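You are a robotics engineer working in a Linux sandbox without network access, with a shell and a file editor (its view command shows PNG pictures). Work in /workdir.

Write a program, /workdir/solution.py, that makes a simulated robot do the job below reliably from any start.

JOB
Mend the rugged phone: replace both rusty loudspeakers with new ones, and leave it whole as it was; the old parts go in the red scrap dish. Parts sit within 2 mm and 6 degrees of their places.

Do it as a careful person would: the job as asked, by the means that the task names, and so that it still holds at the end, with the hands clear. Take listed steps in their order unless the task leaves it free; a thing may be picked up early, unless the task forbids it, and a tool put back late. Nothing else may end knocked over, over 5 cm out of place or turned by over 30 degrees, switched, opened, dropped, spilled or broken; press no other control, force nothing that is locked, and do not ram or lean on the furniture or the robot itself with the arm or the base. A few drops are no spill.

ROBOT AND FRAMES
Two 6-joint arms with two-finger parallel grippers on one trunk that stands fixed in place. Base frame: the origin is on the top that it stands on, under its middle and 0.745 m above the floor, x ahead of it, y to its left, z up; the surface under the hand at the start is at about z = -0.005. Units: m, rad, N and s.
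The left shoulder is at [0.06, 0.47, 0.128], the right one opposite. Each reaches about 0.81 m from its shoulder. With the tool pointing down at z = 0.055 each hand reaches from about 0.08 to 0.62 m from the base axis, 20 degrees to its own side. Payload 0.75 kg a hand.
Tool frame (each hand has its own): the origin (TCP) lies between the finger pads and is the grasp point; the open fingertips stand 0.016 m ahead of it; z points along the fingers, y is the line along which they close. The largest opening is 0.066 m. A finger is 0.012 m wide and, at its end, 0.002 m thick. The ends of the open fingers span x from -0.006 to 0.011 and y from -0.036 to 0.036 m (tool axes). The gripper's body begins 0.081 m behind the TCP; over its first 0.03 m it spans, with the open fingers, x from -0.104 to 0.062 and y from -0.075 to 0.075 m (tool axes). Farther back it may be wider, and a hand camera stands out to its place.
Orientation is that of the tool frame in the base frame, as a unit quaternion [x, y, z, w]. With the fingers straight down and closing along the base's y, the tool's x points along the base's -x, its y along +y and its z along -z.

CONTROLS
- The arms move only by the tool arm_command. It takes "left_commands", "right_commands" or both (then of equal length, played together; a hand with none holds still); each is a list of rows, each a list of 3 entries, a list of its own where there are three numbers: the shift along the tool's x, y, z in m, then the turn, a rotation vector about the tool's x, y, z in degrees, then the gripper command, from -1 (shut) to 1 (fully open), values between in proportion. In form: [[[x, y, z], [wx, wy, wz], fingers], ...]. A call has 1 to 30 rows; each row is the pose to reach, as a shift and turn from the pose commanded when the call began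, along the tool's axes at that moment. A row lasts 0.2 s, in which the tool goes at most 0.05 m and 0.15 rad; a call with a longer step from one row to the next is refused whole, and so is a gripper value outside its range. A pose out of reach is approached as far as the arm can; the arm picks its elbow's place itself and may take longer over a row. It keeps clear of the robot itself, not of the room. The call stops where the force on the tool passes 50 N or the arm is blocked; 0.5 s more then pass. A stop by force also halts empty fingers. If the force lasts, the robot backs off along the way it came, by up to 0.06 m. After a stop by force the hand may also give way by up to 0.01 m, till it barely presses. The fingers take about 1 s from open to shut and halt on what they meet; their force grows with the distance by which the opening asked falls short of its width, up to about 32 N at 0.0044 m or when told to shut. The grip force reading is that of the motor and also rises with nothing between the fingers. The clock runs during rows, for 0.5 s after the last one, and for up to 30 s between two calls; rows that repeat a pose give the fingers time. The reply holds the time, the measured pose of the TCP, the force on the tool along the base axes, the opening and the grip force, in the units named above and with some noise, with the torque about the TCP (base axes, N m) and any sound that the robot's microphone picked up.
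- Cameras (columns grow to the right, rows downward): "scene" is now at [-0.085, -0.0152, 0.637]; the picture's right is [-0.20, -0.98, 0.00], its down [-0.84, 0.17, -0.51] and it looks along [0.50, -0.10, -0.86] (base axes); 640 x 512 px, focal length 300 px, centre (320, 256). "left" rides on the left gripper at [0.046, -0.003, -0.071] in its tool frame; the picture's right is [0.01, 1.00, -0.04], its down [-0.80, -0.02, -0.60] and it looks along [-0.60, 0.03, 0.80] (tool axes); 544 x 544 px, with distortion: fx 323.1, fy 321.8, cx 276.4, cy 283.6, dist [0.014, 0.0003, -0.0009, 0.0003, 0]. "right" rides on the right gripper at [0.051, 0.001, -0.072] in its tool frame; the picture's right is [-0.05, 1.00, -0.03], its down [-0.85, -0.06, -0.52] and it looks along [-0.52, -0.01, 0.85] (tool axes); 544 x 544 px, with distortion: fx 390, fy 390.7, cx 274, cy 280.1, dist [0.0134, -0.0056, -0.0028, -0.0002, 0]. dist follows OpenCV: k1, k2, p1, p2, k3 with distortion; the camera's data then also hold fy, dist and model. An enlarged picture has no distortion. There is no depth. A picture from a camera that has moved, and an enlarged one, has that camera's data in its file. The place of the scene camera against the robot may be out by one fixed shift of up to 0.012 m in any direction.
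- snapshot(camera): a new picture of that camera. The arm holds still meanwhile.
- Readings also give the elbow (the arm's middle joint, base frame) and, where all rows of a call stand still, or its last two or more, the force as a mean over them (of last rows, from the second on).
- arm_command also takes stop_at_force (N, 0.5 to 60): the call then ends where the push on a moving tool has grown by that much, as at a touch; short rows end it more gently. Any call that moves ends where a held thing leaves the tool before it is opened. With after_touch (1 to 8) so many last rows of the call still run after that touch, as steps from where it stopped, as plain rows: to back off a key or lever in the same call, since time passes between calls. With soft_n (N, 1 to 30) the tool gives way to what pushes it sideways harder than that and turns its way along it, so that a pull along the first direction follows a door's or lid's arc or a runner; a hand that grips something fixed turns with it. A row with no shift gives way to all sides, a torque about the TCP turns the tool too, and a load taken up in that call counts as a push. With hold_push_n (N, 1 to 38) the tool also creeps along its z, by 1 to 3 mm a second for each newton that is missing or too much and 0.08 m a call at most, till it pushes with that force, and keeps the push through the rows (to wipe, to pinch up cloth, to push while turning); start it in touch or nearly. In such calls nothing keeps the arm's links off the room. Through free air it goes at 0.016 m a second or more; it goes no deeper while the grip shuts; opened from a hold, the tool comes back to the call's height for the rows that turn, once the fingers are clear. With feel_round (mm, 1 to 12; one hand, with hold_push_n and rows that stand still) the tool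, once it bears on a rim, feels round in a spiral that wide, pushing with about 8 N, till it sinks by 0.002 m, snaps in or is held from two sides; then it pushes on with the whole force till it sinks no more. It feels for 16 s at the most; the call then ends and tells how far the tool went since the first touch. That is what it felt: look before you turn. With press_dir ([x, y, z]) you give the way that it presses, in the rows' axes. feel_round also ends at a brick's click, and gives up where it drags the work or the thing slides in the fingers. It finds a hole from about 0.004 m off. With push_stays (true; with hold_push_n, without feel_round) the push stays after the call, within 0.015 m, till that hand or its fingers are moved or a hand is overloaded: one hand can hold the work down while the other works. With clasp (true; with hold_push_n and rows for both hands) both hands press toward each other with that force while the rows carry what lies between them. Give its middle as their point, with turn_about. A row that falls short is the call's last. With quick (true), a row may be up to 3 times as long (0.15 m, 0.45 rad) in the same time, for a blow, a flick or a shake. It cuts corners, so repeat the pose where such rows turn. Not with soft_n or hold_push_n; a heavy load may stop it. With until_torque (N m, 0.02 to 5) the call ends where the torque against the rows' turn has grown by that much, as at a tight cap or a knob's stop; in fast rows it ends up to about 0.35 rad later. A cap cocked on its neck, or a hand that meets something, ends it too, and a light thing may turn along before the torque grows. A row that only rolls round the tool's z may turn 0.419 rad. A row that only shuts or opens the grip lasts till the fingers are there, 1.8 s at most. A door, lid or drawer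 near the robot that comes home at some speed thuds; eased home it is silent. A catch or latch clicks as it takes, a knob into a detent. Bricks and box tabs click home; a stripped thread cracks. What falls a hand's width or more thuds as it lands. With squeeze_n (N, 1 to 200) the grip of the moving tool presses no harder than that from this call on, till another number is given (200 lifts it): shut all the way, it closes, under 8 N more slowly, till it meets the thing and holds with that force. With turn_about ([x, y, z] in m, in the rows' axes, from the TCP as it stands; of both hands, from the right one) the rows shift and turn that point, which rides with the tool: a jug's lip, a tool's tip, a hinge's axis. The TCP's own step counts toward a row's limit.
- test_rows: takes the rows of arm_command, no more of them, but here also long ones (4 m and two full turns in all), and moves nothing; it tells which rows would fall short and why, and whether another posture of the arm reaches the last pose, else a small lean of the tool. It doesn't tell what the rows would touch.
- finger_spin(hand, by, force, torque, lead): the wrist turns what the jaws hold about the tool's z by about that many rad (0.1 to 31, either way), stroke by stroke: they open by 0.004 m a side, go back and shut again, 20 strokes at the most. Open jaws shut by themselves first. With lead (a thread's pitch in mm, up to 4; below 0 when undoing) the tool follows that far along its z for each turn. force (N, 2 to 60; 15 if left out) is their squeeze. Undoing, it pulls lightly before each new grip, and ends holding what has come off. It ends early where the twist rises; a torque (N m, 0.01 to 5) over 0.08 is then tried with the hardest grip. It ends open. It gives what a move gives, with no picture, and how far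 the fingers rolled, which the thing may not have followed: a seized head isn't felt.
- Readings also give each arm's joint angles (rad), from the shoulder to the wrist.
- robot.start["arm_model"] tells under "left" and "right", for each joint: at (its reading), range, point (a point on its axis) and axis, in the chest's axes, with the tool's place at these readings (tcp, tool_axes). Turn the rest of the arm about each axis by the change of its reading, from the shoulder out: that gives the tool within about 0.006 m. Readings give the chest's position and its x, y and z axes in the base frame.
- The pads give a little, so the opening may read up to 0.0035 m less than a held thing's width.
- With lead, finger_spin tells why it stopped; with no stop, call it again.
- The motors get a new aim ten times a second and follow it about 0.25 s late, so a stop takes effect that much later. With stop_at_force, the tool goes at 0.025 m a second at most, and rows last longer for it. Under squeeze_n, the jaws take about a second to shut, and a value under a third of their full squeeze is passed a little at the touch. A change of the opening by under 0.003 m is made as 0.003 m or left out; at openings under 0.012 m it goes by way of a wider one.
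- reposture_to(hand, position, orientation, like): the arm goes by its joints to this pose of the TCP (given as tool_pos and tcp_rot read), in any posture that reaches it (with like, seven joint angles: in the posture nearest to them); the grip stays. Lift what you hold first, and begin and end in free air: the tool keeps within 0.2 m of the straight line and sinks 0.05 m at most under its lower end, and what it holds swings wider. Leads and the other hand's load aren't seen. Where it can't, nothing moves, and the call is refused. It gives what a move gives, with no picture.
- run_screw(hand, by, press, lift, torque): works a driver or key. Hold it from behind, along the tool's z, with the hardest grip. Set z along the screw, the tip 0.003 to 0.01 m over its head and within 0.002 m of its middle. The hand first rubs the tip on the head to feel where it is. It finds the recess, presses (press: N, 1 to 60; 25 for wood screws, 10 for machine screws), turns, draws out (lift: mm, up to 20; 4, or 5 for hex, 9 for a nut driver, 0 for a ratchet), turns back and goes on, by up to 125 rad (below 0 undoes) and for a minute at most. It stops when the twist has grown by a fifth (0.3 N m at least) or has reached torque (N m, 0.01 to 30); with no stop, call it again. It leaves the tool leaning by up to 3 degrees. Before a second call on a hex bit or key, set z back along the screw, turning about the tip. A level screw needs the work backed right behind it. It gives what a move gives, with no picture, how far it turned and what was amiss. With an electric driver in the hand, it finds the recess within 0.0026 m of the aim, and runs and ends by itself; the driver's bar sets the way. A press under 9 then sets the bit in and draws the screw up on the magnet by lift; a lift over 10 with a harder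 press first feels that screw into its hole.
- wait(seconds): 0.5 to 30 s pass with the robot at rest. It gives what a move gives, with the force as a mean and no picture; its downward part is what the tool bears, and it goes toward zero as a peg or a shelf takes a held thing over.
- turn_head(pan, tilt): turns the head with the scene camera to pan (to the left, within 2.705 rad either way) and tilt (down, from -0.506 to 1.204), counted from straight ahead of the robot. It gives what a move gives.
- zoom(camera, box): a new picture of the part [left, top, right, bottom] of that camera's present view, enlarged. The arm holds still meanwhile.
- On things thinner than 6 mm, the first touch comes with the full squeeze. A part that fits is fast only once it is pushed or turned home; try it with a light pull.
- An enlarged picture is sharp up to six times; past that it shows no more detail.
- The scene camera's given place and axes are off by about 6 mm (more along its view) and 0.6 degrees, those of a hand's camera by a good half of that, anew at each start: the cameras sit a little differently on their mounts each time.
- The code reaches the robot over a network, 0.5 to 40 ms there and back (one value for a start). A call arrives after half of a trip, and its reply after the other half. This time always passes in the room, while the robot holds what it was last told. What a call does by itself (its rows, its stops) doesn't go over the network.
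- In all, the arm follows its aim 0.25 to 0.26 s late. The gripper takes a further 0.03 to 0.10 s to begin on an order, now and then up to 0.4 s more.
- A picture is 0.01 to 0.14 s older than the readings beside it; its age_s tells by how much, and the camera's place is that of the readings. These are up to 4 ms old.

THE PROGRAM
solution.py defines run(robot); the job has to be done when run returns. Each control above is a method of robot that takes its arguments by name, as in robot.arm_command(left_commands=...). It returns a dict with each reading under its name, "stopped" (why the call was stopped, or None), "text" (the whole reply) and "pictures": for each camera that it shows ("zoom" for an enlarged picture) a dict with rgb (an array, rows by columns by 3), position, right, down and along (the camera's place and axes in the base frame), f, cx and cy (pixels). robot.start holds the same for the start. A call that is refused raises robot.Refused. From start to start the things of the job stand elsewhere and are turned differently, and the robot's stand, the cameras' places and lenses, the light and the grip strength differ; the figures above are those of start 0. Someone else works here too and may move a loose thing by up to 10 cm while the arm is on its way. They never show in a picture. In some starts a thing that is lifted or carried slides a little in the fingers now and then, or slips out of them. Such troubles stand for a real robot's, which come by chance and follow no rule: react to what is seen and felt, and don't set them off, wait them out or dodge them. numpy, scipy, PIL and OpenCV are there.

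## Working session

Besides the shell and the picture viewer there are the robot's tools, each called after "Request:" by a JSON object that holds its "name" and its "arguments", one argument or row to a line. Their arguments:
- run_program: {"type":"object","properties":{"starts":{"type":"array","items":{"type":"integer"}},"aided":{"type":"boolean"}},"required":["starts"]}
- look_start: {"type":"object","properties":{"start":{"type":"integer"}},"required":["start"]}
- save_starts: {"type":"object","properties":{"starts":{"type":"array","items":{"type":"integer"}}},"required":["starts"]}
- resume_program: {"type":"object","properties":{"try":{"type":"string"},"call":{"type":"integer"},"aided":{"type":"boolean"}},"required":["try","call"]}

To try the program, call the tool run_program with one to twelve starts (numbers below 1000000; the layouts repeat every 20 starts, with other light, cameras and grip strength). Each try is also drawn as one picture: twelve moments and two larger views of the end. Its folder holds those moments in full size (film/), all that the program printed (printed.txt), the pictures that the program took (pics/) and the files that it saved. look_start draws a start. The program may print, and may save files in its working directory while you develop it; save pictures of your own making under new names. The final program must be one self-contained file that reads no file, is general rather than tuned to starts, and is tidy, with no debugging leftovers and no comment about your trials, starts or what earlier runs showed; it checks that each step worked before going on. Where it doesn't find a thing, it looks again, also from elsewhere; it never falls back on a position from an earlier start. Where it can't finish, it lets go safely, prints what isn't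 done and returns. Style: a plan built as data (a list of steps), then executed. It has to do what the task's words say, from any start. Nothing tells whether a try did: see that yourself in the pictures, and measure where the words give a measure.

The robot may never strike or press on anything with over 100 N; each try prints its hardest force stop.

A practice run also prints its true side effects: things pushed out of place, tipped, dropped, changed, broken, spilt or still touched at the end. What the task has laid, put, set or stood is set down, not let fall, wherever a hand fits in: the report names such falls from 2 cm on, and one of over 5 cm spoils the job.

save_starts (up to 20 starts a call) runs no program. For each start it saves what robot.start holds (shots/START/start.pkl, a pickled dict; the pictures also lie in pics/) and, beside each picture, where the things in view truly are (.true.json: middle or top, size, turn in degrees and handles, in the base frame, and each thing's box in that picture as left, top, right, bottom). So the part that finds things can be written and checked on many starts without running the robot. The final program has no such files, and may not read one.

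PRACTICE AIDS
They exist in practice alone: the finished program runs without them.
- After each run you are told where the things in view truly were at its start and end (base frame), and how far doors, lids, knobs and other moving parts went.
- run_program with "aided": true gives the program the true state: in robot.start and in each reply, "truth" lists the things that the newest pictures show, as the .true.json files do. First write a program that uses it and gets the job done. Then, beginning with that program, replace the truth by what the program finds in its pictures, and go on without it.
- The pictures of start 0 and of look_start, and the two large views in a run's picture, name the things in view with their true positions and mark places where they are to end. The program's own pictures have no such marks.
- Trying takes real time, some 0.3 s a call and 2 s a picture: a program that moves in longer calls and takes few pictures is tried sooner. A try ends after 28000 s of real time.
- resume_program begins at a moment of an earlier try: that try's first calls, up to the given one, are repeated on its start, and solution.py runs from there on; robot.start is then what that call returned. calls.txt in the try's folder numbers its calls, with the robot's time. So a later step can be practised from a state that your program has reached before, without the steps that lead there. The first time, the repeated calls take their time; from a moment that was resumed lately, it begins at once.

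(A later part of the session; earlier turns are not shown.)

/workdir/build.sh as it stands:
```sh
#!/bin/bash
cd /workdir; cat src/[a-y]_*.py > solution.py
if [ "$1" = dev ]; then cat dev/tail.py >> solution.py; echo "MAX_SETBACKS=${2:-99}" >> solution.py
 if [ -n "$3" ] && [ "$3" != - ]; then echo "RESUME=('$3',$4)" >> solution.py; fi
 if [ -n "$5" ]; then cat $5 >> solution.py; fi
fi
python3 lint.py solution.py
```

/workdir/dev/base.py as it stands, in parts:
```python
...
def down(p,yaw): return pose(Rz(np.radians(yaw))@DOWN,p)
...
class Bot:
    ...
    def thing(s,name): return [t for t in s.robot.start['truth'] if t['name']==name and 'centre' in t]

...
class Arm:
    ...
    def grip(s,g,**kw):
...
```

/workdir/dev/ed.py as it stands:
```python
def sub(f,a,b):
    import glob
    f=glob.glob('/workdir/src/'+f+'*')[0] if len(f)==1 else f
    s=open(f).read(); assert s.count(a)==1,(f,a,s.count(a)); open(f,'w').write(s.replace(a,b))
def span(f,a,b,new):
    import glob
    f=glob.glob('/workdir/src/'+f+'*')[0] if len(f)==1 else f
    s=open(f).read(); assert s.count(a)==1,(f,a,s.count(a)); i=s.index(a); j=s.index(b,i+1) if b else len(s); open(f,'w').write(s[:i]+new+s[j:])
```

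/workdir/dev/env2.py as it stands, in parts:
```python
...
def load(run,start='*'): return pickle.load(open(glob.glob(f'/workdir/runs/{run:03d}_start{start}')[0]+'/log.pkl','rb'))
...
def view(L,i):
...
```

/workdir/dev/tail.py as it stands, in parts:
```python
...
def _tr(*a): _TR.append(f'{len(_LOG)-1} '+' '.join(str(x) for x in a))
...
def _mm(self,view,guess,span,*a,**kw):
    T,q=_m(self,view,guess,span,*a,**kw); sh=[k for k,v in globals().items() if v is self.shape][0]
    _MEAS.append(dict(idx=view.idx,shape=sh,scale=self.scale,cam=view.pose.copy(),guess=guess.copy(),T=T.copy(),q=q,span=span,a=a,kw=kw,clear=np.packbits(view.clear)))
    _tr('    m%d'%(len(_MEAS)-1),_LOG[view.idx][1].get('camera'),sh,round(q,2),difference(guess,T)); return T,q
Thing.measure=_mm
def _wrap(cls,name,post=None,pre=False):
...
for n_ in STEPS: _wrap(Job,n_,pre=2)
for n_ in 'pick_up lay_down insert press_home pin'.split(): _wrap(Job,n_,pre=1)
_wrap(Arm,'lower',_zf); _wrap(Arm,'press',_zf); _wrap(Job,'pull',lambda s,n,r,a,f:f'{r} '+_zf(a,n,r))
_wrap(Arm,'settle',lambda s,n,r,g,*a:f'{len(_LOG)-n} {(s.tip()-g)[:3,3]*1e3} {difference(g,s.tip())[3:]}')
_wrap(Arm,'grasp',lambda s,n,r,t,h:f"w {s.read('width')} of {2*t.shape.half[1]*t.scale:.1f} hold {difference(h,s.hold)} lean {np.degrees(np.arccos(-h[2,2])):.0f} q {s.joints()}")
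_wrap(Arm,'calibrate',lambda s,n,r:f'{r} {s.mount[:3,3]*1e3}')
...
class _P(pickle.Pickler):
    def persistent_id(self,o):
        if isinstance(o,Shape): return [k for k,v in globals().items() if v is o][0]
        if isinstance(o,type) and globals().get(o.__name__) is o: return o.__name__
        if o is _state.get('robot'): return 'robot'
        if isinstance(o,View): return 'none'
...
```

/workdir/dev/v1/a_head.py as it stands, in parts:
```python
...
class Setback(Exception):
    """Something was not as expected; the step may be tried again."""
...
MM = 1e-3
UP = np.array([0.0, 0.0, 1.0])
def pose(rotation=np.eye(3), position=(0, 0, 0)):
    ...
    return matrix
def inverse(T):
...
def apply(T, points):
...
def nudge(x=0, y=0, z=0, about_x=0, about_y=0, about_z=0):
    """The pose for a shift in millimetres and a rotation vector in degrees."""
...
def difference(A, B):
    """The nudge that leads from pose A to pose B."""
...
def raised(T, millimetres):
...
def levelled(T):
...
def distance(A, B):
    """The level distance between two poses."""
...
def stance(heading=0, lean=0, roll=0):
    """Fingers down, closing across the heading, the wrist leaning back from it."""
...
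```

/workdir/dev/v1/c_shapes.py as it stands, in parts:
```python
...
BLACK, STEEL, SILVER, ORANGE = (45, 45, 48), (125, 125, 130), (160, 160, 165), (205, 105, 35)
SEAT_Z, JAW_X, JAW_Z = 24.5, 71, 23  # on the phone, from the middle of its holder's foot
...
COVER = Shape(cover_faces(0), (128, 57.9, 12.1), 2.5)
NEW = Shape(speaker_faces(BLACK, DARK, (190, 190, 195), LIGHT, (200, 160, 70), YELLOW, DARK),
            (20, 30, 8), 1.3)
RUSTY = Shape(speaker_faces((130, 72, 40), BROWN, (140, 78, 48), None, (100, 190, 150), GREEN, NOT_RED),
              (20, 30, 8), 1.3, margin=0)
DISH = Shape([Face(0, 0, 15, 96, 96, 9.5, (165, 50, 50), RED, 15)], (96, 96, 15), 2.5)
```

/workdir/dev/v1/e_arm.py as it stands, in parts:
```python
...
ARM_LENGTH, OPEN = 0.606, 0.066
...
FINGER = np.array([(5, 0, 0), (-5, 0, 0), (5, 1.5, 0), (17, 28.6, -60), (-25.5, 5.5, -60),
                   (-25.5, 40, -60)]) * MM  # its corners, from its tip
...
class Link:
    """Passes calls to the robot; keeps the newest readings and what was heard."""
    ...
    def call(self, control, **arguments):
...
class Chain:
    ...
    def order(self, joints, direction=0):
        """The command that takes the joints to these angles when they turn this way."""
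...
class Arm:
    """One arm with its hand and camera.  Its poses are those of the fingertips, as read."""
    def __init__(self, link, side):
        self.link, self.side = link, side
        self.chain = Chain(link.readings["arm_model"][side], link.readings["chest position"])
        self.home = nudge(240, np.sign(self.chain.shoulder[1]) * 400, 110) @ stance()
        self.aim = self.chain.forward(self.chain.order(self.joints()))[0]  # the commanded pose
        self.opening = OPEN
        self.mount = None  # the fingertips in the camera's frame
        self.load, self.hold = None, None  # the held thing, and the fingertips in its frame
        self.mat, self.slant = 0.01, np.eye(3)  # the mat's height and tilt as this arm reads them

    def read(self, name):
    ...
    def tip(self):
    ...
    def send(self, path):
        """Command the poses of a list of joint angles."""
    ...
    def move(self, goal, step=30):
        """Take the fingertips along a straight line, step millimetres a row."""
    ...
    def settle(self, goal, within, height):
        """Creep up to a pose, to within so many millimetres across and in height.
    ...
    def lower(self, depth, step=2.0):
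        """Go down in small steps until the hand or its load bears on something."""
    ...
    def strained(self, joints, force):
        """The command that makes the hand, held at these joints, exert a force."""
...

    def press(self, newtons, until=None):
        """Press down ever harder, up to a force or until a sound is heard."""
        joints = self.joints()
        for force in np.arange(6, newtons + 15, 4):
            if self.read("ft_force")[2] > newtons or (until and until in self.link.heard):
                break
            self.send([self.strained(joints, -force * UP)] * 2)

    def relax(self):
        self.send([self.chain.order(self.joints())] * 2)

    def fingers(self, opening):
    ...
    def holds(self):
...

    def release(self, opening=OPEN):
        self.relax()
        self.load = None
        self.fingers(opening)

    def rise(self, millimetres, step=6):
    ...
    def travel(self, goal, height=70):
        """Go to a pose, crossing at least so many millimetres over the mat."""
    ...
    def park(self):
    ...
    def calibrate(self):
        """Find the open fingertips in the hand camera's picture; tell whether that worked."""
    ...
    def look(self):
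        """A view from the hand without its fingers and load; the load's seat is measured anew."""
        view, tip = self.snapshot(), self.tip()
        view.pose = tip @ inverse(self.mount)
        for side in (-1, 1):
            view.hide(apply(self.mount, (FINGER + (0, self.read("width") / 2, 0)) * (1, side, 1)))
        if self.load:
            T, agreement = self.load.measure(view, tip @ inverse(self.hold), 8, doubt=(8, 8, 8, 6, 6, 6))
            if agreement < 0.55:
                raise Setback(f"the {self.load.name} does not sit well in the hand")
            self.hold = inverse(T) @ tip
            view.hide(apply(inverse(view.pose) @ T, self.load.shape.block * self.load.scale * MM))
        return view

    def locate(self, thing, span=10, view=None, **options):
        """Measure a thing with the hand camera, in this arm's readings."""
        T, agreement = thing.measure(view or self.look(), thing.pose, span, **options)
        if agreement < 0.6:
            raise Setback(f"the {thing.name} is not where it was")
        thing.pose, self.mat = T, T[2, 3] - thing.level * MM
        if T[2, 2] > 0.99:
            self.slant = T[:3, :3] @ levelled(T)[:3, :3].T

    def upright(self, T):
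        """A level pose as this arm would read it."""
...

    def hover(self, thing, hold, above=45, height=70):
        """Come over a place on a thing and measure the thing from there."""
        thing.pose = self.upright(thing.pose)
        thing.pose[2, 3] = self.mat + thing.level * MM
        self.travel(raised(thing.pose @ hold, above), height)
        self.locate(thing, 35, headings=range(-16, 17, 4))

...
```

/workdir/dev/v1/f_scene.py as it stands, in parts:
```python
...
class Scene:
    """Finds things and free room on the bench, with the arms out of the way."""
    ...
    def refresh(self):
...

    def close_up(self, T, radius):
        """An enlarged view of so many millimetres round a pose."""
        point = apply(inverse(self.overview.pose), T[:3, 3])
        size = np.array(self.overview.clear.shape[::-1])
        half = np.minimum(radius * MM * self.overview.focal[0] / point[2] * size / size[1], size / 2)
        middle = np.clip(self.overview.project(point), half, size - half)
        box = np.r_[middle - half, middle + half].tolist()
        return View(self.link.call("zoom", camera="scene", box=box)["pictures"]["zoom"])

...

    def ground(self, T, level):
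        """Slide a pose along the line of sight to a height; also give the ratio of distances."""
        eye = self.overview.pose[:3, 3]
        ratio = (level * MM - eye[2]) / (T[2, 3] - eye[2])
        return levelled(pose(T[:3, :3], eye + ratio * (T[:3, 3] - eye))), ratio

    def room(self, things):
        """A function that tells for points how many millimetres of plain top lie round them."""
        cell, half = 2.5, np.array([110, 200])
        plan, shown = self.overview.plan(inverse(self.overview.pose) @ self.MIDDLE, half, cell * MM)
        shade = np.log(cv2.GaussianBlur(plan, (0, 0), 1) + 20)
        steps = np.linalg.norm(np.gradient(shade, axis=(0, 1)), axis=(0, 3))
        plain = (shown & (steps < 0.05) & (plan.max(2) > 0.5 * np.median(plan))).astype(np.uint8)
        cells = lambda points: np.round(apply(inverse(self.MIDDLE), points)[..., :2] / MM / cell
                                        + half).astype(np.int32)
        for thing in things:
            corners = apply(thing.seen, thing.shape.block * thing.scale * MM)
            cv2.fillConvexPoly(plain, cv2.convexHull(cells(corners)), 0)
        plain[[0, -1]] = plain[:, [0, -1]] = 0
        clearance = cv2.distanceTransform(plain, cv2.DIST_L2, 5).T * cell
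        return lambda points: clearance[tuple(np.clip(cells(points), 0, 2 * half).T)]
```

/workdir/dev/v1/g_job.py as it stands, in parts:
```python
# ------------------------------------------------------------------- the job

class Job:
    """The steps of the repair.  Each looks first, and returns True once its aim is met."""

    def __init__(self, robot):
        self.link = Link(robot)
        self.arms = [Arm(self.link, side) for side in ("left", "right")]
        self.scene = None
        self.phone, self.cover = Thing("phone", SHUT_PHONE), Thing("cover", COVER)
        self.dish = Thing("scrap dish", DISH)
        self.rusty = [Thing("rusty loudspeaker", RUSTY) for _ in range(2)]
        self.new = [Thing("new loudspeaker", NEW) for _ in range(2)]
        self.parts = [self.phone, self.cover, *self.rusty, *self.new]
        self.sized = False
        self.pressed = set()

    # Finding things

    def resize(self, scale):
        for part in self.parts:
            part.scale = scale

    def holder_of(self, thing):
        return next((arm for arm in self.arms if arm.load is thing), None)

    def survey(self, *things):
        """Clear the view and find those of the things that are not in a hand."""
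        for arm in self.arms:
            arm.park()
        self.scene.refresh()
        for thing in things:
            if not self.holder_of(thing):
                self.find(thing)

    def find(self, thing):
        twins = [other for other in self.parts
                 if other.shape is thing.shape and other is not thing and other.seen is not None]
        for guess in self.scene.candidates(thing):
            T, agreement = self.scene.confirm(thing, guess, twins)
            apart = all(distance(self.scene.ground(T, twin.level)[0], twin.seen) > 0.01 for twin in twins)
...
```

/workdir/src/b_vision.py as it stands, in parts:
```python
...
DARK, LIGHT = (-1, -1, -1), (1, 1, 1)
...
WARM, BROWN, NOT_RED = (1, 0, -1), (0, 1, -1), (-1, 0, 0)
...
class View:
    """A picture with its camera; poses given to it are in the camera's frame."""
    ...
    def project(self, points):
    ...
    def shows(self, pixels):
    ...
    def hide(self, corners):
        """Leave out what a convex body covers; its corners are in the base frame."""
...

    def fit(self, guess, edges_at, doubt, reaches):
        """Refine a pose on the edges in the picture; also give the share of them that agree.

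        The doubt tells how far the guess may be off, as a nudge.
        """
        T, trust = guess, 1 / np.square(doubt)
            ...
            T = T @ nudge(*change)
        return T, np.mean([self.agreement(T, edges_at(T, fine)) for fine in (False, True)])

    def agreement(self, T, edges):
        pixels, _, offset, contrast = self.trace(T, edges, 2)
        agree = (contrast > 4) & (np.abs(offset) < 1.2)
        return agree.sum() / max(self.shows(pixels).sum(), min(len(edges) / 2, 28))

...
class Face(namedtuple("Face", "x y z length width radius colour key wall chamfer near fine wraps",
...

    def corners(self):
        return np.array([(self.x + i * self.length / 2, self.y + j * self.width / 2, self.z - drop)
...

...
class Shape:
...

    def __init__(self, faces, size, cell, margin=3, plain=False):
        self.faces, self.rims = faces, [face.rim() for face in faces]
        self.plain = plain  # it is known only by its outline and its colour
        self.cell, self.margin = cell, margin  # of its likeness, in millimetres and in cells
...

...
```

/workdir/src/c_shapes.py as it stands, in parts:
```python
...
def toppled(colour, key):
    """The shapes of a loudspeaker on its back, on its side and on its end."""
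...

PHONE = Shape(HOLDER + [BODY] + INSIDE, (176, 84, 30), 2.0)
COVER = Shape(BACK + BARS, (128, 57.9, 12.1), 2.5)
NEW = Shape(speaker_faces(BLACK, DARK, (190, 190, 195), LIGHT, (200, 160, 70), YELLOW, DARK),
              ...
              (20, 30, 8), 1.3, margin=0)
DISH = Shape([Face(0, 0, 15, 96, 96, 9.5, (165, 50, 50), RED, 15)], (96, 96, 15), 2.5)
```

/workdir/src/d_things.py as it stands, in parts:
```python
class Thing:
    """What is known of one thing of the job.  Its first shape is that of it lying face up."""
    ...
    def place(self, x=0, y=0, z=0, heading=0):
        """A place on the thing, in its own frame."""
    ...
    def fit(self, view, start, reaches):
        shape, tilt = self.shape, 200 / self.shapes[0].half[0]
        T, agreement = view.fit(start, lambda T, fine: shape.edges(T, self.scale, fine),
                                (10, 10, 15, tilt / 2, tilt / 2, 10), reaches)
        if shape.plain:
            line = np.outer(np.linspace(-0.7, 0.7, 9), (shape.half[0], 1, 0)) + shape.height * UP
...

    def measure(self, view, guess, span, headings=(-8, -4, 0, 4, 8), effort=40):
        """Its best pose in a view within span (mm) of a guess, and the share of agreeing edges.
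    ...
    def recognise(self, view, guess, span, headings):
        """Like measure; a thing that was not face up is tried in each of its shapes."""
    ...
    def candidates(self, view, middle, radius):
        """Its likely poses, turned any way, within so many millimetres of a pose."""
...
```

View /workdir/tmp/a.png

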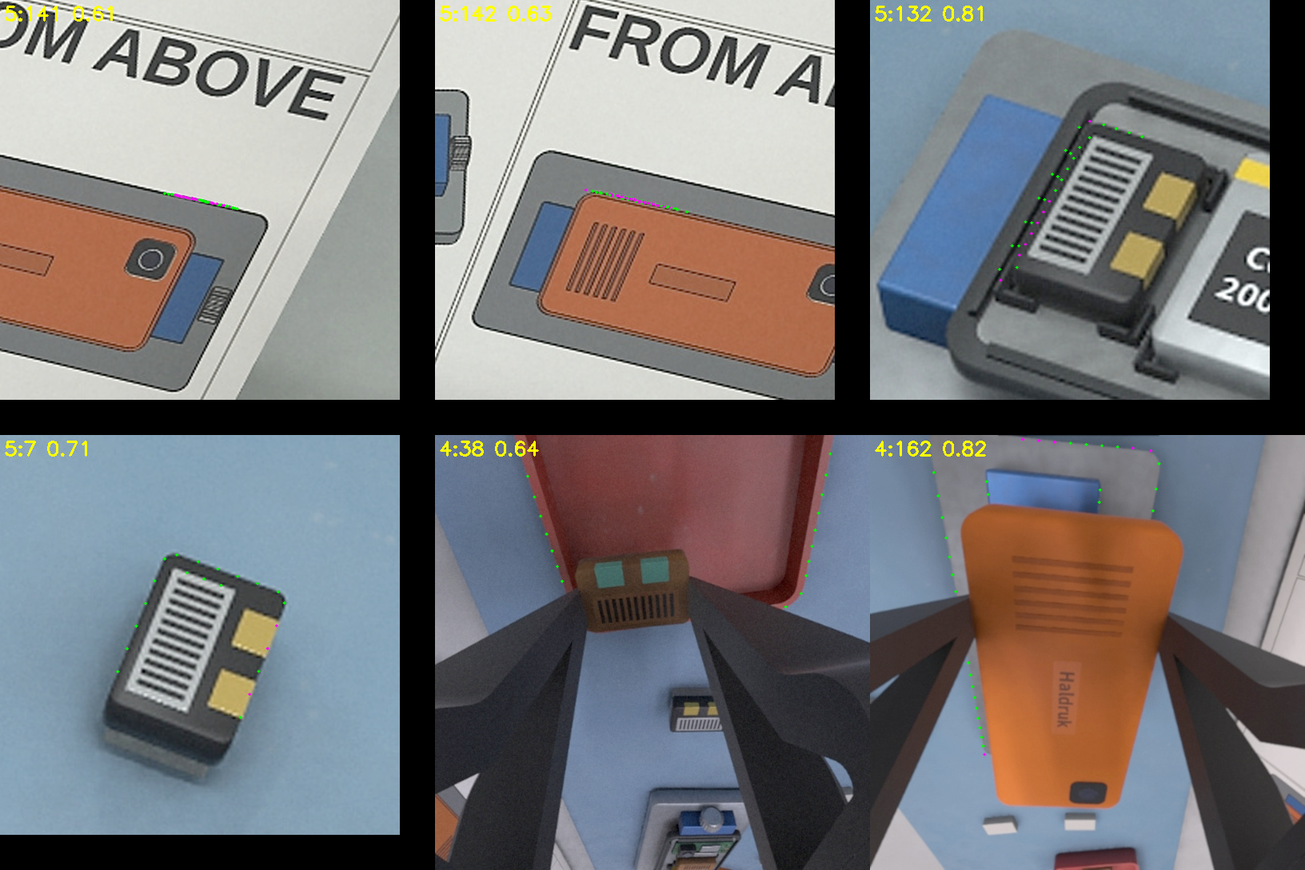

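```bash
cd /workdir && python3 - <<'E'
exec(open('dev/ed.py').read())
sub('b','doubt, reaches):','doubt, reaches, least=0.5):')
sub('b','''        The doubt tells how far the guess may be off, as a nudge.
''','''        The doubt tells how far the guess may be off, as a nudge.  Hidden edges do not
        count against the fit as long as the least share of all edges shows.
''')
sub('b','self.agreement(T, edges_at(T, fine))','self.agreement(T, edges_at(T, fine), least)')
sub('b','def agreement(self, T, edges):','def agreement(self, T, edges, least):')
sub('b','min(len(edges) / 2, 28))','least * len(edges))')
sub('b','''cell, margin=3, plain=False):''','''cell, least=0.7, margin=3, plain=False):''')
sub('b','''        self.plain = plain ''','''        self.least = least  # the share of its edges that must show
        self.plain = plain ''')
sub('c','(176, 84, 30), 2.0)','(176, 84, 30), 2.0, least=0.13)')
sub('c','(128, 57.9, 12.1), 2.5)','(128, 57.9, 12.1), 2.5, least=0.3)')
sub('c','(96, 96, 15), 2.5)','(96, 96, 15), 2.5, least=0.35)')
sub('d','''tilt / 2, tilt / 2, 10), reaches)
''','''tilt, tilt, 10), reaches, shape.least)
        if -T[:3, 2] @ T[:3, 3] < 0.3 * np.linalg.norm(T[:3, 3]):  # seen edge on, any line would do
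            return T, 0
''')
sub('d','200 / self.shapes[0].half[0]','100 / self.shapes[0].half[0]')

# ---- arm
sub('e','''        self.load, self.hold = None, None  # the held thing, and the fingertips in its frame
''','''        self.load = None  # the held thing
        self.grip, self.hold = None, None  # the fingertips in its frame, as meant and as measured
''')
sub('e','''    def relax(self):''','''    def slide(self, goal):
        """Bearing down lightly, push ever harder toward a pose until the hand has nearly got there."""
        joints, start = self.joints(), self.tip()
        way = (goal - start)[:3, 3] * (1, 1, 0) / distance(goal, start)
        for force in np.arange(1, 7):
            self.send([self.strained(joints, force * way - 3 * UP)] * 2)
            shift = (self.tip() - start)[:3, 3]
            if shift @ way > 0.7 * distance(goal, start) or shift[2] < -1.5 * MM:
                break

    def relax(self):''')
sub('e','''    def release(self''','''    def holds_true(self):
        """Whether the load sits so in the hand that it can be put in its seat."""
        error = np.abs(difference(inverse(self.grip), inverse(self.hold)))
        return abs(self.hold[1, 1]) > 0.9 and (error < (4, 4, 2.5, 8, 14, 8)).all()

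    def release(self''')
sub('e','''view.hide(apply(self.mount, (FINGER''','''view.hide(apply(tip, (FINGER''')
span('e','''        if self.load:
            T, agreement''','''    def locate''','''        if self.load and not self.load.shape.plain:
            T, agreement = self.load.measure(view, tip @ inverse(self.hold), 8)
            if agreement < 0.55:
                raise Setback(f"the {self.load.name} does not sit well in the hand")
            self.hold = inverse(T) @ tip
        if self.load:
            view.hide(self.load.corners(tip @ inverse(self.hold)))
        return view

''')
sub('e','''span=10, view=None, **options):''','''view=None, span=10, headings=range(-8, 9, 4)):''')
sub('e','''thing.measure(view or self.look(), thing.pose, span, **options)''','''thing.recognise(view or self.look(), thing.pose, span, headings)''')
sub('e','''        if T[2, 2] > 0.99:''','''        if T[2, 2] > 0.99 and not thing.shape.plain:''')
span('e','''    def hover(''',None,'''    def onto(self, thing, place, above=0):
        """The fingertips over a place on a thing; they do not follow a thing that lies aslant."""
        return raised(pose((self.upright(thing.pose) @ place)[:3, :3], (thing.pose @ place)[:3, 3]), above)

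    def hover(self, thing, place, above=45, height=70):
        """Come over a place on a thing and measure the thing from there."""
        thing.pose = self.upright(thing.seen)
        thing.pose[2, 3] = self.mat + thing.level * MM
        self.travel(self.onto(thing, place, above), height)
        self.locate(thing, span=35, headings=range(-16, 17, 4))

    def align(self, thing, place, within, above=0):
        """Bring the fingertips to a place on a thing, by eye."""
        self.move(self.onto(thing, place, above + 1), 6)
        for _ in range(4):
            if not self.settle(self.onto(thing, place, above), 0.7 * within, 0.8 * within):
                self.rise(3)
            self.locate(thing)
            error = np.abs(difference(self.onto(thing, place, above), self.tip()))
            if error[:3].max() < within and error[3:].max() < 4:
                return
        raise Setback(f"the hand does not come to rest at the {thing.name}")

    def grasp(self, thing, heading, lean, along=None):
        """Close the fingers on a thing, across a heading in its frame."""
        thing.misses += 1
        self.fingers(OPEN)
        self.hover(thing, thing.grip(heading, lean, along))
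        opening = min(OPEN, thing.width(heading) + 0.010)
        self.fingers(opening)
        self.move(self.onto(thing, thing.grip(heading, lean, along), 22), 15)
        self.locate(thing)
        self.grip, width = thing.grip(heading, lean, along), thing.width(heading)
        self.align(thing, self.grip, (opening - width) / MM / 4, thing.shape.height)
        self.align(thing, self.grip, 1)
        self.hold = inverse(thing.pose) @ self.tip()
        self.fingers(0)
        if not 0.88 < self.read("width") / width < 1.05:
            self.fingers(opening)
            raise Setback(f"the fingers missed the {thing.name}")
        self.load, thing.misses = thing, 0


''')
sub('d','''    def corners(''','''    def grip(self, heading, lean, along=None):
        """Where the fingertips hold it.  Leaning ones keep forward, clear of a seat's brackets."""
        x, z = (1.2 + lean / 12, self.shape.height / 2 + 0.8) if self.small else (-35, 4.5)
        return self.place(heading=heading) @ self.place(x if along is None else along, 0, z) @ stance(0, lean)

    def width(self, heading):
        return 2 * self.shape.half[0 if heading % 180 else 1] * self.scale * MM

    def corners(''')
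E
```

```text
(no output)
```

```bash
cd /workdir && python3 - <<'E'
exec(open('dev/ed.py').read())
span('f','    def close_up(','    def ground(','''    def close_up(self, T, radius, others):
        """An enlarged view of so many millimetres round a pose, without some other things."""
        point = apply(inverse(self.overview.pose), T[:3, 3])
        size = np.array(self.overview.clear.shape[::-1])
        half = np.minimum(radius * MM * self.overview.focal[0] / point[2] * size / size[1], size / 2)
        middle = np.clip(self.overview.project(point), half, size - half)
        box = np.r_[middle - half, middle + half].tolist()
        view = View(self.link.call("zoom", camera="scene", box=box)["pictures"]["zoom"])
        for other in others:
            view.hide(other.corners(other.seen))
        return view

    def sightings(self, thing, others):
        """Close-ups with a likely pose of a thing: where it was, then ever farther off."""
        near = thing.shape.half[0] * 0.7 + 60
        areas = [(nudge(x, y), 130) for y, x in product((-110, 110, -330, 330), (170, 390))]
        if thing.pose is not None:
            yield self.close_up(thing.pose, near, others), levelled(thing.pose)
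            areas.append((nudge(*thing.pose[:2, 3] / MM), 90))
            areas.sort(key=lambda area: distance(area[0], thing.pose))
        for middle, radius in areas if thing.small else [(self.MIDDLE, 450)]:
            for guess in thing.candidates(self.close_up(middle, radius, others), middle, radius):
                yield self.close_up(guess, near, others), guess

''')
sub('e','''    def locate(''','''    def peer(self, T):
        """A view of the bench round a pose, from high over it."""
        out = complex(*(T[:3, 3] - self.chain.shoulder)[:2])
        foot = nudge(*self.chain.shoulder[:2] / MM, about_z=np.angle(out, deg=True))
        self.travel(foot @ nudge(np.clip(abs(out) / MM - 40, 220, 470), 0, 130) @ stance())
        view = self.look()
        self.park()
        return view

    def locate(''')
open('src/g_job.py','w').write('''# ------------------------------------------------------------------- the job

SEATS = ((-47, 0, SEAT_Z, 0), (21, 0, SEAT_Z, 180))  # the contacts face the battery between them
PAD_GIVE = 0.001
TIPPING = (-35, 47)  # the hand's lean before and after it tips a loudspeaker over
TRIES = 14


class Job:
    """The steps of the repair.  Each looks first, and returns True once its aim is met."""

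    def __init__(self, robot):
        self.link = Link(robot)
        self.arms = [Arm(self.link, side) for side in ("left", "right")]
        self.scene = None
        self.phone, self.cover = Thing("phone", PHONE), Thing("cover", COVER)
        self.dish = Thing("scrap dish", DISH)
        self.rusty = [Thing("rusty loudspeaker", RUSTY, *toppled(RUST, BROWN)) for _ in range(2)]
        self.new = [Thing("new loudspeaker", NEW, *toppled(BLACK, DARK)) for _ in range(2)]
        self.parts = [self.phone, self.cover, *self.rusty, *self.new]
        self.sized = False  # the parts' size has been felt
        self.pressed = set()

    def latched(self):
        """Whether the cover is fast: it pops as it comes off, and snaps as it goes home."""
        return self.link.heard.rfind("snap") >= self.link.heard.rfind("pop")

    def holder_of(self, thing):
        return next((arm for arm in self.arms if arm.load is thing), None)

    # Finding things

    def resize(self, scale):
        for part in self.parts:
            part.scale = scale

    def survey(self, *things):
        """Clear the view, and find things that are needed."""
        for arm in self.arms:
            arm.park()
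        self.scene.refresh()
        for thing in things:
            if not self.find(thing):
                raise Setback(f"the {thing.name} is nowhere to be seen")

    def find(self, thing):
        """Look for a thing unless it is in a hand; tell whether its place is known."""
        if self.holder_of(thing):
            return True
        for view, guess in self.sightings(thing):
            T, agreement = thing.recognise(view, guess, 35, range(-30, 31, 6))
            if agreement > 0.65 and abs(T[2, 3]) < 0.09:
                self.note(thing, T)
                return True
        thing.seen, thing.shape = None, thing.shapes[0]
        return False

    def sightings(self, thing):
        """Views with a likely pose of a thing: from the scene camera, then from the hands."""
        others = [self.cover] if thing is self.phone else [part for part in self.parts if part.name == thing.name]
        others = [other for other in others if other is not thing and other.seen is not None]
        yield from self.scene.sightings(thing, others)
        middle = Scene.MIDDLE if thing.pose is None else nudge(*thing.pose[:2, 3] / MM)
        for arm in self.arms:
            view = arm.peer(middle)
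            for other in others:
                view.hide(other.corners(other.seen, 2.2 if other.small else 1))
            for guess in thing.candidates(view, middle, 120):
                yield view, guess

    def note(self, thing, T):
        """Keep a pose that was found, at the height of what the thing lies on."""
        phone = self.phone
        if thing is self.dish:
            thing.seen, ratio = self.scene.ground(T, 0)
            thing.scale *= ratio
        elif thing is phone:
            thing.seen = self.scene.ground(T, 0)[0]
        elif thing is self.cover and self.latched():
            thing.level = SEAT_Z * thing.scale
            thing.seen, ratio = self.scene.ground(T, thing.level)
            phone.pose = phone.seen = raised(thing.seen, -thing.level)
            if not self.sized:
                self.resize(thing.scale * ratio)
        else:
            for half, level in ((COVER.half, SEAT_Z), (PHONE.half, 12), (np.inf, 2)):
                thing.level = level * thing.scale
                thing.seen = self.scene.ground(T, thing.level)[0]
                if (np.abs(difference(phone.seen, thing.seen)[:2]) < half * thing.scale).all():
                    break
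        thing.pose = thing.seen

    def room(self, moving):
        return self.scene.room([thing for thing in self.parts + [self.dish]
                                if thing.seen is not None and thing is not moving])

    def relay_places(self, thing):
        """Free poses, at one spot that both arms reach."""
        room, needed = self.room(thing), 38 + thing.shapes[0].half[0]

        def cost(T):
            reach = max(np.linalg.norm((T[:3, 3] - arm.chain.shoulder)[:2]) for arm in self.arms)
            return (max(0, needed - room(T[:3, 3])) + max(0, reach - 0.53) * 400
                    + max(0, 0.19 - np.hypot(*T[:2, 3])) * 400 + distance(T, self.phone.seen) * 30)

        spot = min((nudge(x, y) for x, y in product(range(150, 360, 5), range(-90, 91, 5))), key=cost)
        return [spot @ nudge(about_z=heading) for heading in range(0, 360, 20)]

    def side_place(self, arm, extent=(-45, 45), leans=()):
        """A pose for the load on the arm's own side, with room so far along it and for these leans."""
        room, side = self.room(arm.load), np.sign(arm.chain.shoulder[1])
        spine = np.outer(np.linspace(*extent, 9), (MM, 0, 0))
        grips = [arm.grip] + [stance(0, lean) for lean in leans]

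        def cost(T):
            return (max(0, 58 - room(apply(T, spine)).min()) + distance(T, self.phone.seen) * 30
                    + 3 * max(arm.chain.strain(T @ grip) for grip in grips))

        return min((nudge(x, side * y, about_z=heading) for x, y, heading
                    in product(range(180, 331, 15), range(170, 441, 15), range(0, 360, 20))), key=cost)

    # Carrying

    def easiest(self, thing, start, goals):
        """The Way to take a thing from a pose, or else from the hand it is in, to one of some goals."""
        carrier, ways = self.holder_of(thing), []
        if start is None:
            ways = [Way(carrier.chain.strain(goal @ carrier.grip), carrier, None, k)
                    for k, goal in enumerate(goals)]
        else:
            crosswise = thing.small and thing.misses % 3 == 2
            for heading, lean in product((90, 270) if crosswise else (0, 180), (0, 8, 16, 24, 32)):
                grip = thing.grip(heading, lean)
                for arm in self.arms:
                    strain = 10 * (1 + grip[2, 2]) + arm.chain.strain(start @ grip)
                    ways += [Way(strain + arm.chain.strain(goal @ grip), arm, (heading, lean), k)
                             for k, goal in enumerate(goals)]
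        return min(ways, key=lambda way: way.strain)

    def fetch(self, thing, target, places):
        """Get a thing into a hand that can take it to one of these places on the target.

        Gives that place; or None, if the thing was only laid down on the way.
        """
        goals, carrier = [target.seen @ place for place in places], self.holder_of(thing)
        start = None if carrier else thing.seen
        way, stop = self.easiest(thing, start, goals), None
        if carrier and target is self.phone and not carrier.holds_true():
            way = way._replace(strain=np.inf)
        for relay in self.relay_places(thing) if thing.small or not carrier else [self.side_place(carrier)]:
            first = self.easiest(thing, start, [relay])
            strain = (20 if carrier else 2.5) + first.strain + self.easiest(thing, relay, goals).strain
            if strain < way.strain:
                way, stop = first._replace(strain=strain), relay
        if way.strain == np.inf:
            raise Setback(f"the {thing.name} or its place is out of reach")
        if not carrier:
            self.pick_up(way.arm, thing, *way.grip)
        if stop is not None:
            return self.lay_down(way.arm, stop)
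        return places[way.goal] if carrier else self.fetch(thing, target, places)

    def pick_up(self, arm, thing, heading, lean):
        arm.grasp(thing, heading, lean)
        self.pressed.discard(thing)
        thing.seen = None
        arm.rise(12, 3)
        if not arm.holds():
            raise Setback(f"the {thing.name} slipped out of the fingers")
        arm.look()

    def crossing(self, arm, goal):
        """How high the fingertips must be to carry their load to a pose."""
        way = np.linspace(arm.tip()[:3, 3], goal[:3, 3], 30)
        gaps = np.abs(apply(inverse(self.phone.seen), way)[:, :2]) / MM - PHONE.half
        over_phone = gaps.max(1).min() < 30 + 2 * arm.load.shapes[0].half[0]
        return (48 if over_phone else 30) + (0 if arm.load.small else 12) + arm.grip[2, 3] / MM

    def lay_down(self, arm, place):
        """Carry the load to a free place on the bench and set it down."""
        place = arm.upright(place)
        place[2, 3] = arm.mat
        goal = raised(place @ arm.grip, 14)
        arm.travel(goal, self.crossing(arm, goal))
        self.set_down(arm)

    def set_down(self, arm):
        thing = arm.load
        arm.lower(60)
        thing.pose = arm.tip() @ inverse(arm.hold)
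        arm.release(min(OPEN, arm.read("width") + 0.012))
        arm.rise(20)

    def turn_face_up(self, speaker):
        """Take a toppled loudspeaker to a free place, and tip it over until its grille is on top."""
        way = self.easiest(speaker, speaker.seen, [speaker.seen])
        arm = way.arm
        self.pick_up(arm, speaker, *way.grip)
        place = self.side_place(arm, (-80, 110), TIPPING)
        self.lay_down(arm, place)
        for _ in range(3):
            speaker.pose = place
            self.survey(speaker)
            if not speaker.shape.plain:
                break
            heading = 180 if abs(difference(place, speaker.seen)[5]) > 90 else 0
            self.pick_up(arm, speaker, heading, TIPPING[0])
            arm.move(raised(arm.tip(), 8) @ nudge(about_y=TIPPING[0] - TIPPING[1]))
            self.set_down(arm)

    # Steps

    def get_ready(self):
        """Look at the bench, and find each hand's fingertips in its camera."""
        self.scene = Scene(self.link)
        for arm in self.arms:
            arm.fingers(OPEN)
            for heading in (0, -30, 30):
                arm.travel(arm.home @ nudge(about_z=heading))
                if arm.calibrate():
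                    break
            else:
                raise Setback(f"the {arm.side} fingers are not clear in their camera")
        self.survey(self.cover, self.dish, *self.new)
        return True

    def open_phone(self):
        """Pull the cover off and lay it aside."""
        phone, cover = self.phone, self.cover
        self.survey(cover)
        arm = self.holder_of(cover)
        if not arm and not self.latched() and distance(cover.seen, phone.seen) > 0.11:
            self.survey(phone)
            for speaker, seat in zip(self.rusty, SEATS):
                speaker.pose = speaker.seen = phone.seen @ phone.place(*seat)
            return True
        arm = arm or self.pull_off_cover()
        self.lay_down(arm, self.side_place(arm))
        return False

    def pull_off_cover(self):
        """Lift the cover, with the other hand holding the phone down if need be; give the arm."""
        cover = self.cover
        arm, heading = min(product(self.arms, (0, 180)),
                           key=lambda way: way[0].chain.strain(cover.seen @ cover.grip(way[1], 30, 15))
                           + distance(way[0].home, cover.seen))
        arm.grasp(cover, heading, 30, 15)
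        if not self.sized:
            self.resize((arm.read("width") + PAD_GIVE) / (2 * COVER.half[1] * MM))
            self.sized = True
        if not self.pull(arm, 5):
            helper = self.arms[arm is self.arms[0]]
            self.pin(helper, heading + 180)
            if not self.pull(arm, 32):
                raise Setback("the cover does not come off")
            self.unpin(helper)
        cover.seen = None
        arm.rise(20, 4)
        arm.look()
        return arm

    def pull(self, arm, newtons):
        """Pull upward ever harder until the cover is heard to come free."""
        joints, height = arm.joints(), arm.tip()[2, 3]
        for force in np.arange(1, newtons + 1, 2):
            if not self.latched() or arm.tip()[2, 3] > height + 0.006:
                break
            arm.send([arm.strained(joints, force * UP)] * 2)
        if self.latched():
            arm.send([arm.chain.order(joints)] * 2)
        return not self.latched()

    def pin(self, arm, heading):
        """Hold the phone down by a jaw of its holder, leaning away from the other hand."""
        cover = self.cover
        jaw = cover.place(heading=heading) @ cover.place(-JAW_X, 0, JAW_Z - SEAT_Z) @ stance(0, 30, -45)
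        arm.fingers(OPEN)
        arm.hover(cover, jaw @ nudge(20, 20, -30), 33)
        arm.align(cover, jaw, 2, above=8)
        arm.fingers(0)
        arm.lower(18)
        arm.press(26)

    def unpin(self, arm):
        arm.relax()
        arm.rise(6)
        arm.move(arm.tip() @ nudge(20, 20, -70))
        arm.park()

    def next_of(self, speakers, done, goal):
        """The loudspeaker to deal with next: one that is in a hand, or the nearest to a goal."""
        loose = [speaker for speaker in speakers if speaker not in done]
        if not loose:
            raise Setback("a loudspeaker is nowhere to be seen")
        return min(loose, key=lambda speaker: 0 if self.holder_of(speaker) else distance(speaker.seen, goal))

    def scrap(self, count):
        """Take a rusty loudspeaker to the dish, until so many lie in it."""
        dish = self.dish
        self.survey(self.phone, dish)
        speakers = list(filter(self.find, self.rusty))
        scrapped = [speaker for speaker in speakers if speaker.seen is not None
                    and np.abs(difference(dish.seen, speaker.seen)[:2]).max() < 38 * dish.scale]
        if len(scrapped) >= count:
            return True
        speaker = self.next_of(speakers, scrapped, dish.seen)
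        places = [dish.place(heading=heading) @ dish.place(x, 0, 3)
                  for heading, x in product(range(0, 360, 90), (-17, 17))]
        for other in scrapped:
            gaps = [distance(dish.seen @ place, other.seen) for place in places]
            places = [place for place, gap in zip(places, gaps) if gap > max(gaps) - MM]
        place = self.fetch(speaker, dish, places)
        if place is not None:
            arm = self.holder_of(speaker)
            mat = arm.mat
            arm.hover(dish, place @ arm.grip, 32, self.crossing(arm, dish.seen))
            goal = dish.pose @ place
            goal[2, 3] = mat + 0.016
            arm.move(goal @ arm.grip, 8)
            self.set_down(arm)
        return False

    def fit_speaker(self, count):
        """Put a new loudspeaker in a free seat and press it home, until so many are fitted."""
        phone = self.phone
        self.survey(phone)
        speakers = list(filter(self.find, self.new))
        fitted = {seat: speaker for seat, speaker in product(SEATS, self.pressed.intersection(speakers))
                  if (self.seat_error(speaker, phone.place(*seat))[[0, 1, 5]] < (3.5, 3.5, 6)).all()}
        if len(fitted) >= count:
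            return True
        seat = phone.place(*next(seat for seat in SEATS if seat not in fitted))
        self.mount(self.next_of(speakers, fitted.values(), phone.seen @ seat), seat, 18)
        return False

    def close_phone(self):
        """Put the cover back and press it until it snaps home."""
        self.survey(self.cover)
        if self.latched():
            return True
        self.survey(self.phone)
        self.mount(self.cover, self.phone.place(z=SEAT_Z), 36)
        return False

    def seat_error(self, thing, seat):
        return np.abs(difference(self.phone.pose @ seat, thing.pose))

    def mount(self, thing, seat, newtons):
        if self.fetch(thing, self.phone, [seat]) is not None:
            arm = self.holder_of(thing)
            arm.hover(self.phone, seat @ arm.hold, 24, self.crossing(arm, self.phone.seen))
            self.insert(arm, seat)
            self.press_home(arm, thing, seat, newtons)

    def insert(self, arm, seat):
        """Lower the load into its seat from just over it, until it is seen to be down."""
        phone, thing = self.phone, arm.load

        def over(height):
            return phone.pose @ raised(seat, height) @ arm.hold

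        arm.move(over(12), 6)
        arm.locate(phone)
        for _ in range(4):
            arm.move(over(4.5), 3)
            for _ in range(3):
                arm.settle(over(4.5), 0.45, 1.1)
                arm.locate(phone)
                if distance(over(4.5), arm.tip()) < 0.7 * MM:
                    break
            arm.lower(20, 1.5)
            for _ in range(4):
                arm.locate(phone)
                thing.pose, thing.level = arm.tip() @ inverse(arm.hold), seat[2, 3] / MM
                if (self.seat_error(thing, seat) < (1.5, 1.5, 1.5, 3, 5, 4)).all() or self.latched():
                    return arm.release(min(OPEN, arm.read("width") + 0.010))
                arm.slide(over(0))
            arm.relax()
            arm.rise(3)
        raise Setback(f"the {thing.name} does not go into its seat")

    def press_home(self, arm, thing, seat, newtons):
        """Press on a seated thing with the shut fingers, and see that it sits right."""
        arm.rise(14)
        arm.fingers(OPEN)
        arm.align(thing, thing.place(z=thing.shape.height) @ pose(arm.grip[:3, :3]), 2, above=5)
        arm.fingers(0)
        arm.lower(18)
        arm.press(newtons)
        arm.relax()
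        arm.rise(12)
        arm.fingers(OPEN)
        view = arm.look()
        arm.locate(thing, view)
        view.hide(thing.corners(thing.pose))
        arm.locate(self.phone, view)
        if (self.seat_error(thing, seat) > (1.5, 1.5, 1, 3, 4, 4)).any():
            raise Setback(f"the {thing.name} does not sit right")
        self.pressed.add(thing)

    # Setbacks

    def recover(self):
        """Take the strain off the arms and lift the hands clear."""
        for arm in self.arms:
            if arm.load and not arm.holds():
                arm.load.pose, arm.load = arm.tip() @ inverse(arm.hold), None
            elif arm.load is self.cover and self.latched():
                arm.release()
        for arm in self.arms:
            if distance(arm.tip(), arm.home) > 0.02:
                arm.relax()
                arm.rise(10)

    def stand_down(self, arm):
        """Set down what a hand still holds, and take the hand away."""
        if arm.load:
            self.lay_down(arm, self.side_place(arm))
        arm.park()


def attempt(action, *arguments):
    """Give what an action gives, or tell of its setback and give None."""
    try:
        return action(*arguments)
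    except Setback as setback:
        print(f"Setback: {setback}.")
        return None


def run(robot):
    job = Job(robot)
    plan = [
        ("find the phone, the dish and the new loudspeakers", job.get_ready),
        ("take the cover off", job.open_phone),
        ("put the first rusty loudspeaker in the dish", job.scrap, 1),
        ("put the second rusty loudspeaker in the dish", job.scrap, 2),
        ("fit the first new loudspeaker", job.fit_speaker, 1),
        ("fit the second new loudspeaker", job.fit_speaker, 2),
        ("put the cover back", job.close_phone),
    ]
    for number, (_, step, *arguments) in enumerate(plan):
        for _ in range(TRIES):
            done = attempt(step, *arguments)
            if done:
                break
            if done is None:
                attempt(job.recover)
        else:
            for arm in job.arms:
                attempt(job.stand_down, arm)
            print("Not done: " + "; ".join(entry[0] for entry in plan[number:]) + ".")
            return
    print("The phone is mended.")
''')
sub('g','''TRIES = 14
''','''TRIES = 14

Way = namedtuple("Way", "strain arm grip goal")  # grip: heading and lean; goal: an index
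''')
sub('f','''            corners = apply(thing.seen, thing.shape.block * thing.scale * MM)
            cv2.fillConvexPoly(plain, cv2.convexHull(cells(corners)), 0)''','''            cv2.fillConvexPoly(plain, cv2.convexHull(cells(thing.corners(thing.seen))), 0)''')
sub('e','''    def press(self, newtons, until=None):
        """Press down ever harder, up to a force or until a sound is heard."""''','''    def press(self, newtons):
        """Press down ever harder, up to a force."""''')
sub('e',''' > newtons or (until and until in self.link.heard):''',''' > newtons:''')
T='/workdir/dev/tail.py'
sub(T,"sh=[k for k,v in globals().items() if v is self.shape][0]","sh=[k for k,v in globals().items() if v is self.shapes[0]][0]+str(self.shapes.index(self.shape) or '')")
sub(T,"if isinstance(o,Shape): return","if isinstance(o,Shape) and not o.plain: return")
sub(T,"lambda s,n,r,t,h:f\"w {s.read('width')} of {2*t.shape.half[1]*t.scale:.1f} hold {difference(h,s.hold)} lean {np.degrees(np.arccos(-h[2,2])):.0f} q","lambda s,n,r,t,h,l,*a:f\"w {s.read('width')} of {2*t.shape.half[1]*t.scale:.1f} hold {difference(s.grip,s.hold)} head {h} lean {l} q")
sub(T,"'pick_up lay_down insert press_home pin'","'pick_up lay_down insert press_home pin turn_face_up'")
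sub(T,"_wrap(Arm,'press',_zf);","_wrap(Arm,'press',_zf); _wrap(Arm,'slide',_zf); _wrap(Arm,'peer',pre=1);")
sub(T,"_tr('    m%d'","_tr('    '+'mc'['effort' in kw]+'%d'")
E
./build.sh dev 8
```

```text
UNDEFINED RUST in __init__
```

Request:
{"name": "run_program", "arguments": {
  "starts": [1,3,4,5],
  "aided": true
}}

```text
start 1: the program crashed; ended at 0 s after 0 calls; force stops 0; side effects: none; picture: runs/033_start1/film.png
truly, at the start (base frame, m): clamped rugged phone middle [0.352, 0.022, 0.02], turned -104.0 degrees; new loudspeaker middle [0.355, -0.095, 0.016], turned 85.0 degrees; new loudspeaker middle [0.278, -0.096, 0.016], turned 94.0 degrees; phone back cover middle [0.352, 0.022, 0.035], turned -104.0 degrees; red scrap dish top [0.288, -0.189, 0.008], turned -52.0 degrees; phone job board middle [0.322, 0.05, 0.005], turned -90.0 degrees; red scrap dish middle [0.288, -0.189, 0.012], turned -52.0 degrees; rugged phone leaflet middle [0.579, 0.036, 0.124], turned -87.0 degrees
truly, at the end (base frame, m): clamped rugged phone middle [0.352, 0.022, 0.02], turned -104.0 degrees; new loudspeaker middle [0.355, -0.095, 0.016], turned 85.0 degrees; new loudspeaker middle [0.278, -0.096, 0.016], turned 94.0 degrees; phone back cover middle [0.352, 0.022, 0.035], turned -104.0 degrees; red scrap dish top [0.288, -0.189, 0.008], turned -52.0 degrees; phone job board middle [0.322, 0.05, 0.005], turned -90.0 degrees; red scrap dish middle [0.288, -0.189, 0.012], turned -52.0 degrees; rugged phone leaflet middle [0.579, 0.036, 0.124], turned -87.0 degrees
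Traceback (most recent call last):
  File "solution.py", line 1406, in run
    try: _run(robot)
         ~~~~^^^^^^^
  File "solution.py", line 1297, in run
    job = Job(robot)
  File "solution.py", line 883, in __init__
    self.rusty = [Thing("rusty loudspeaker", RUSTY, *toppled(RUST, BROWN)) for _ in range(2)]
                                                             ^^^^
NameError: name 'RUST' is not defined. Did you mean: 'RUSTY'?

start 3: the program crashed; ended at 0 s after 0 calls; force stops 0; side effects: none; picture: runs/033_start3/film.png
truly, at the start (base frame, m): clamped rugged phone middle [0.259, 0.112, 0.018], turned -71.0 degrees; new loudspeaker middle [0.288, -0.026, 0.013], turned -81.0 degrees; new loudspeaker middle [0.221, -0.043, 0.013], turned -72.0 degrees; phone back cover middle [0.259, 0.112, 0.032], turned -71.0 degrees; red scrap dish top [0.269, -0.135, 0.007], turned -124.0 degrees; red scrap dish middle [0.269, -0.135, 0.011], turned -124.0 degrees; phone job board middle [0.228, 0.093, 0.003], turned -76.0 degrees; rugged phone leaflet middle [0.492, 0.094, 0.121], turned -82.0 degrees
truly, at the end (base frame, m): clamped rugged phone middle [0.259, 0.112, 0.018], turned -71.0 degrees; new loudspeaker middle [0.288, -0.026, 0.013], turned -81.0 degrees; new loudspeaker middle [0.221, -0.043, 0.013], turned -72.0 degrees; phone back cover middle [0.259, 0.112, 0.032], turned -71.0 degrees; red scrap dish top [0.269, -0.135, 0.007], turned -124.0 degrees; red scrap dish middle [0.269, -0.135, 0.011], turned -124.0 degrees; phone job board middle [0.228, 0.093, 0.003], turned -76.0 degrees; rugged phone leaflet middle [0.492, 0.094, 0.121], turned -82.0 degrees
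Traceback (most recent call last):
  File "solution.py", line 1406, in run
    try: _run(robot)
         ~~~~^^^^^^^
  File "solution.py", line 1297, in run
    job = Job(robot)
  File "solution.py", line 883, in __init__
    self.rusty = [Thing("rusty loudspeaker", RUSTY, *toppled(RUST, BROWN)) for _ in range(2)]
                                                             ^^^^
NameError: name 'RUST' is not defined. Did you mean: 'RUSTY'?

start 4: the program crashed; ended at 0 s after 0 calls; force stops 0; side effects: none; picture: runs/033_start4/film.png
truly, at the start (base frame, m): clamped rugged phone middle [0.305, 0.106, 0.023], turned -105.0 degrees; new loudspeaker middle [0.282, -0.094, 0.018], turned -102.0 degrees; new loudspeaker middle [0.204, -0.08, 0.018], turned 94.0 degrees; phone back cover middle [0.305, 0.106, 0.039], turned -105.0 degrees; red scrap dish top [0.282, -0.206, 0.01], turned 88.0 degrees; red scrap dish middle [0.282, -0.206, 0.014], turned 88.0 degrees; phone job board middle [0.268, 0.052, 0.006], turned -97.0 degrees; rugged phone leaflet middle [0.519, 0.045, 0.125], turned -98.0 degrees
truly, at the end (base frame, m): clamped rugged phone middle [0.305, 0.106, 0.023], turned -105.0 degrees; new loudspeaker middle [0.282, -0.094, 0.018], turned -102.0 degrees; new loudspeaker middle [0.204, -0.08, 0.018], turned 94.0 degrees; phone back cover middle [0.305, 0.106, 0.039], turned -105.0 degrees; red scrap dish top [0.282, -0.206, 0.01], turned 88.0 degrees; red scrap dish middle [0.282, -0.206, 0.014], turned 88.0 degrees; phone job board middle [0.268, 0.052, 0.006], turned -97.0 degrees; rugged phone leaflet middle [0.519, 0.045, 0.125], turned -98.0 degrees
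Traceback (most recent call last):
  File "solution.py", line 1406, in run
    try: _run(robot)
         ~~~~^^^^^^^
  File "solution.py", line 1297, in run
    job = Job(robot)
  File "solution.py", line 883, in __init__
    self.rusty = [Thing("rusty loudspeaker", RUSTY, *toppled(RUST, BROWN)) for _ in range(2)]
                                                             ^^^^
NameError: name 'RUST' is not defined. Did you mean: 'RUSTY'?

start 5: the program crashed; ended at 0 s after 0 calls; force stops 0; side effects: none; picture: runs/033_start5/film.png
truly, at the start (base frame, m): clamped rugged phone middle [0.344, 0.058, 0.018], turned -109.0 degrees; new loudspeaker middle [0.275, -0.153, 0.012], turned -111.0 degrees; new loudspeaker middle [0.207, -0.133, 0.012], turned -102.0 degrees; phone back cover middle [0.344, 0.058, 0.033], turned -109.0 degrees; red scrap dish top [0.181, -0.2, 0.005], turned -100.0 degrees; rugged phone leaflet middle [0.479, -0.221, 0.122], turned -105.0 degrees; phone job board middle [0.284, -0.015, 0.002], turned -106.0 degrees; red scrap dish middle [0.181, -0.2, 0.01], turned -100.0 degrees
truly, at the end (base frame, m): clamped rugged phone middle [0.344, 0.058, 0.018], turned -109.0 degrees; new loudspeaker middle [0.275, -0.153, 0.012], turned -111.0 degrees; new loudspeaker middle [0.207, -0.133, 0.012], turned -102.0 degrees; phone back cover middle [0.344, 0.058, 0.033], turned -109.0 degrees; red scrap dish top [0.181, -0.2, 0.005], turned -100.0 degrees; rugged phone leaflet middle [0.479, -0.221, 0.122], turned -105.0 degrees; phone job board middle [0.284, -0.015, 0.002], turned -106.0 degrees; red scrap dish middle [0.181, -0.2, 0.01], turned -100.0 degrees
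Traceback (most recent call last):
  File "solution.py", line 1406, in run
    try: _run(robot)
         ~~~~^^^^^^^
  File "solution.py", line 1297, in run
    job = Job(robot)
  File "solution.py", line 883, in __init__
    self.rusty = [Thing("rusty loudspeaker", RUSTY, *toppled(RUST, BROWN)) for _ in range(2)]
                                                             ^^^^
NameError: name 'RUST' is not defined. Did you mean: 'RUSTY'?
```

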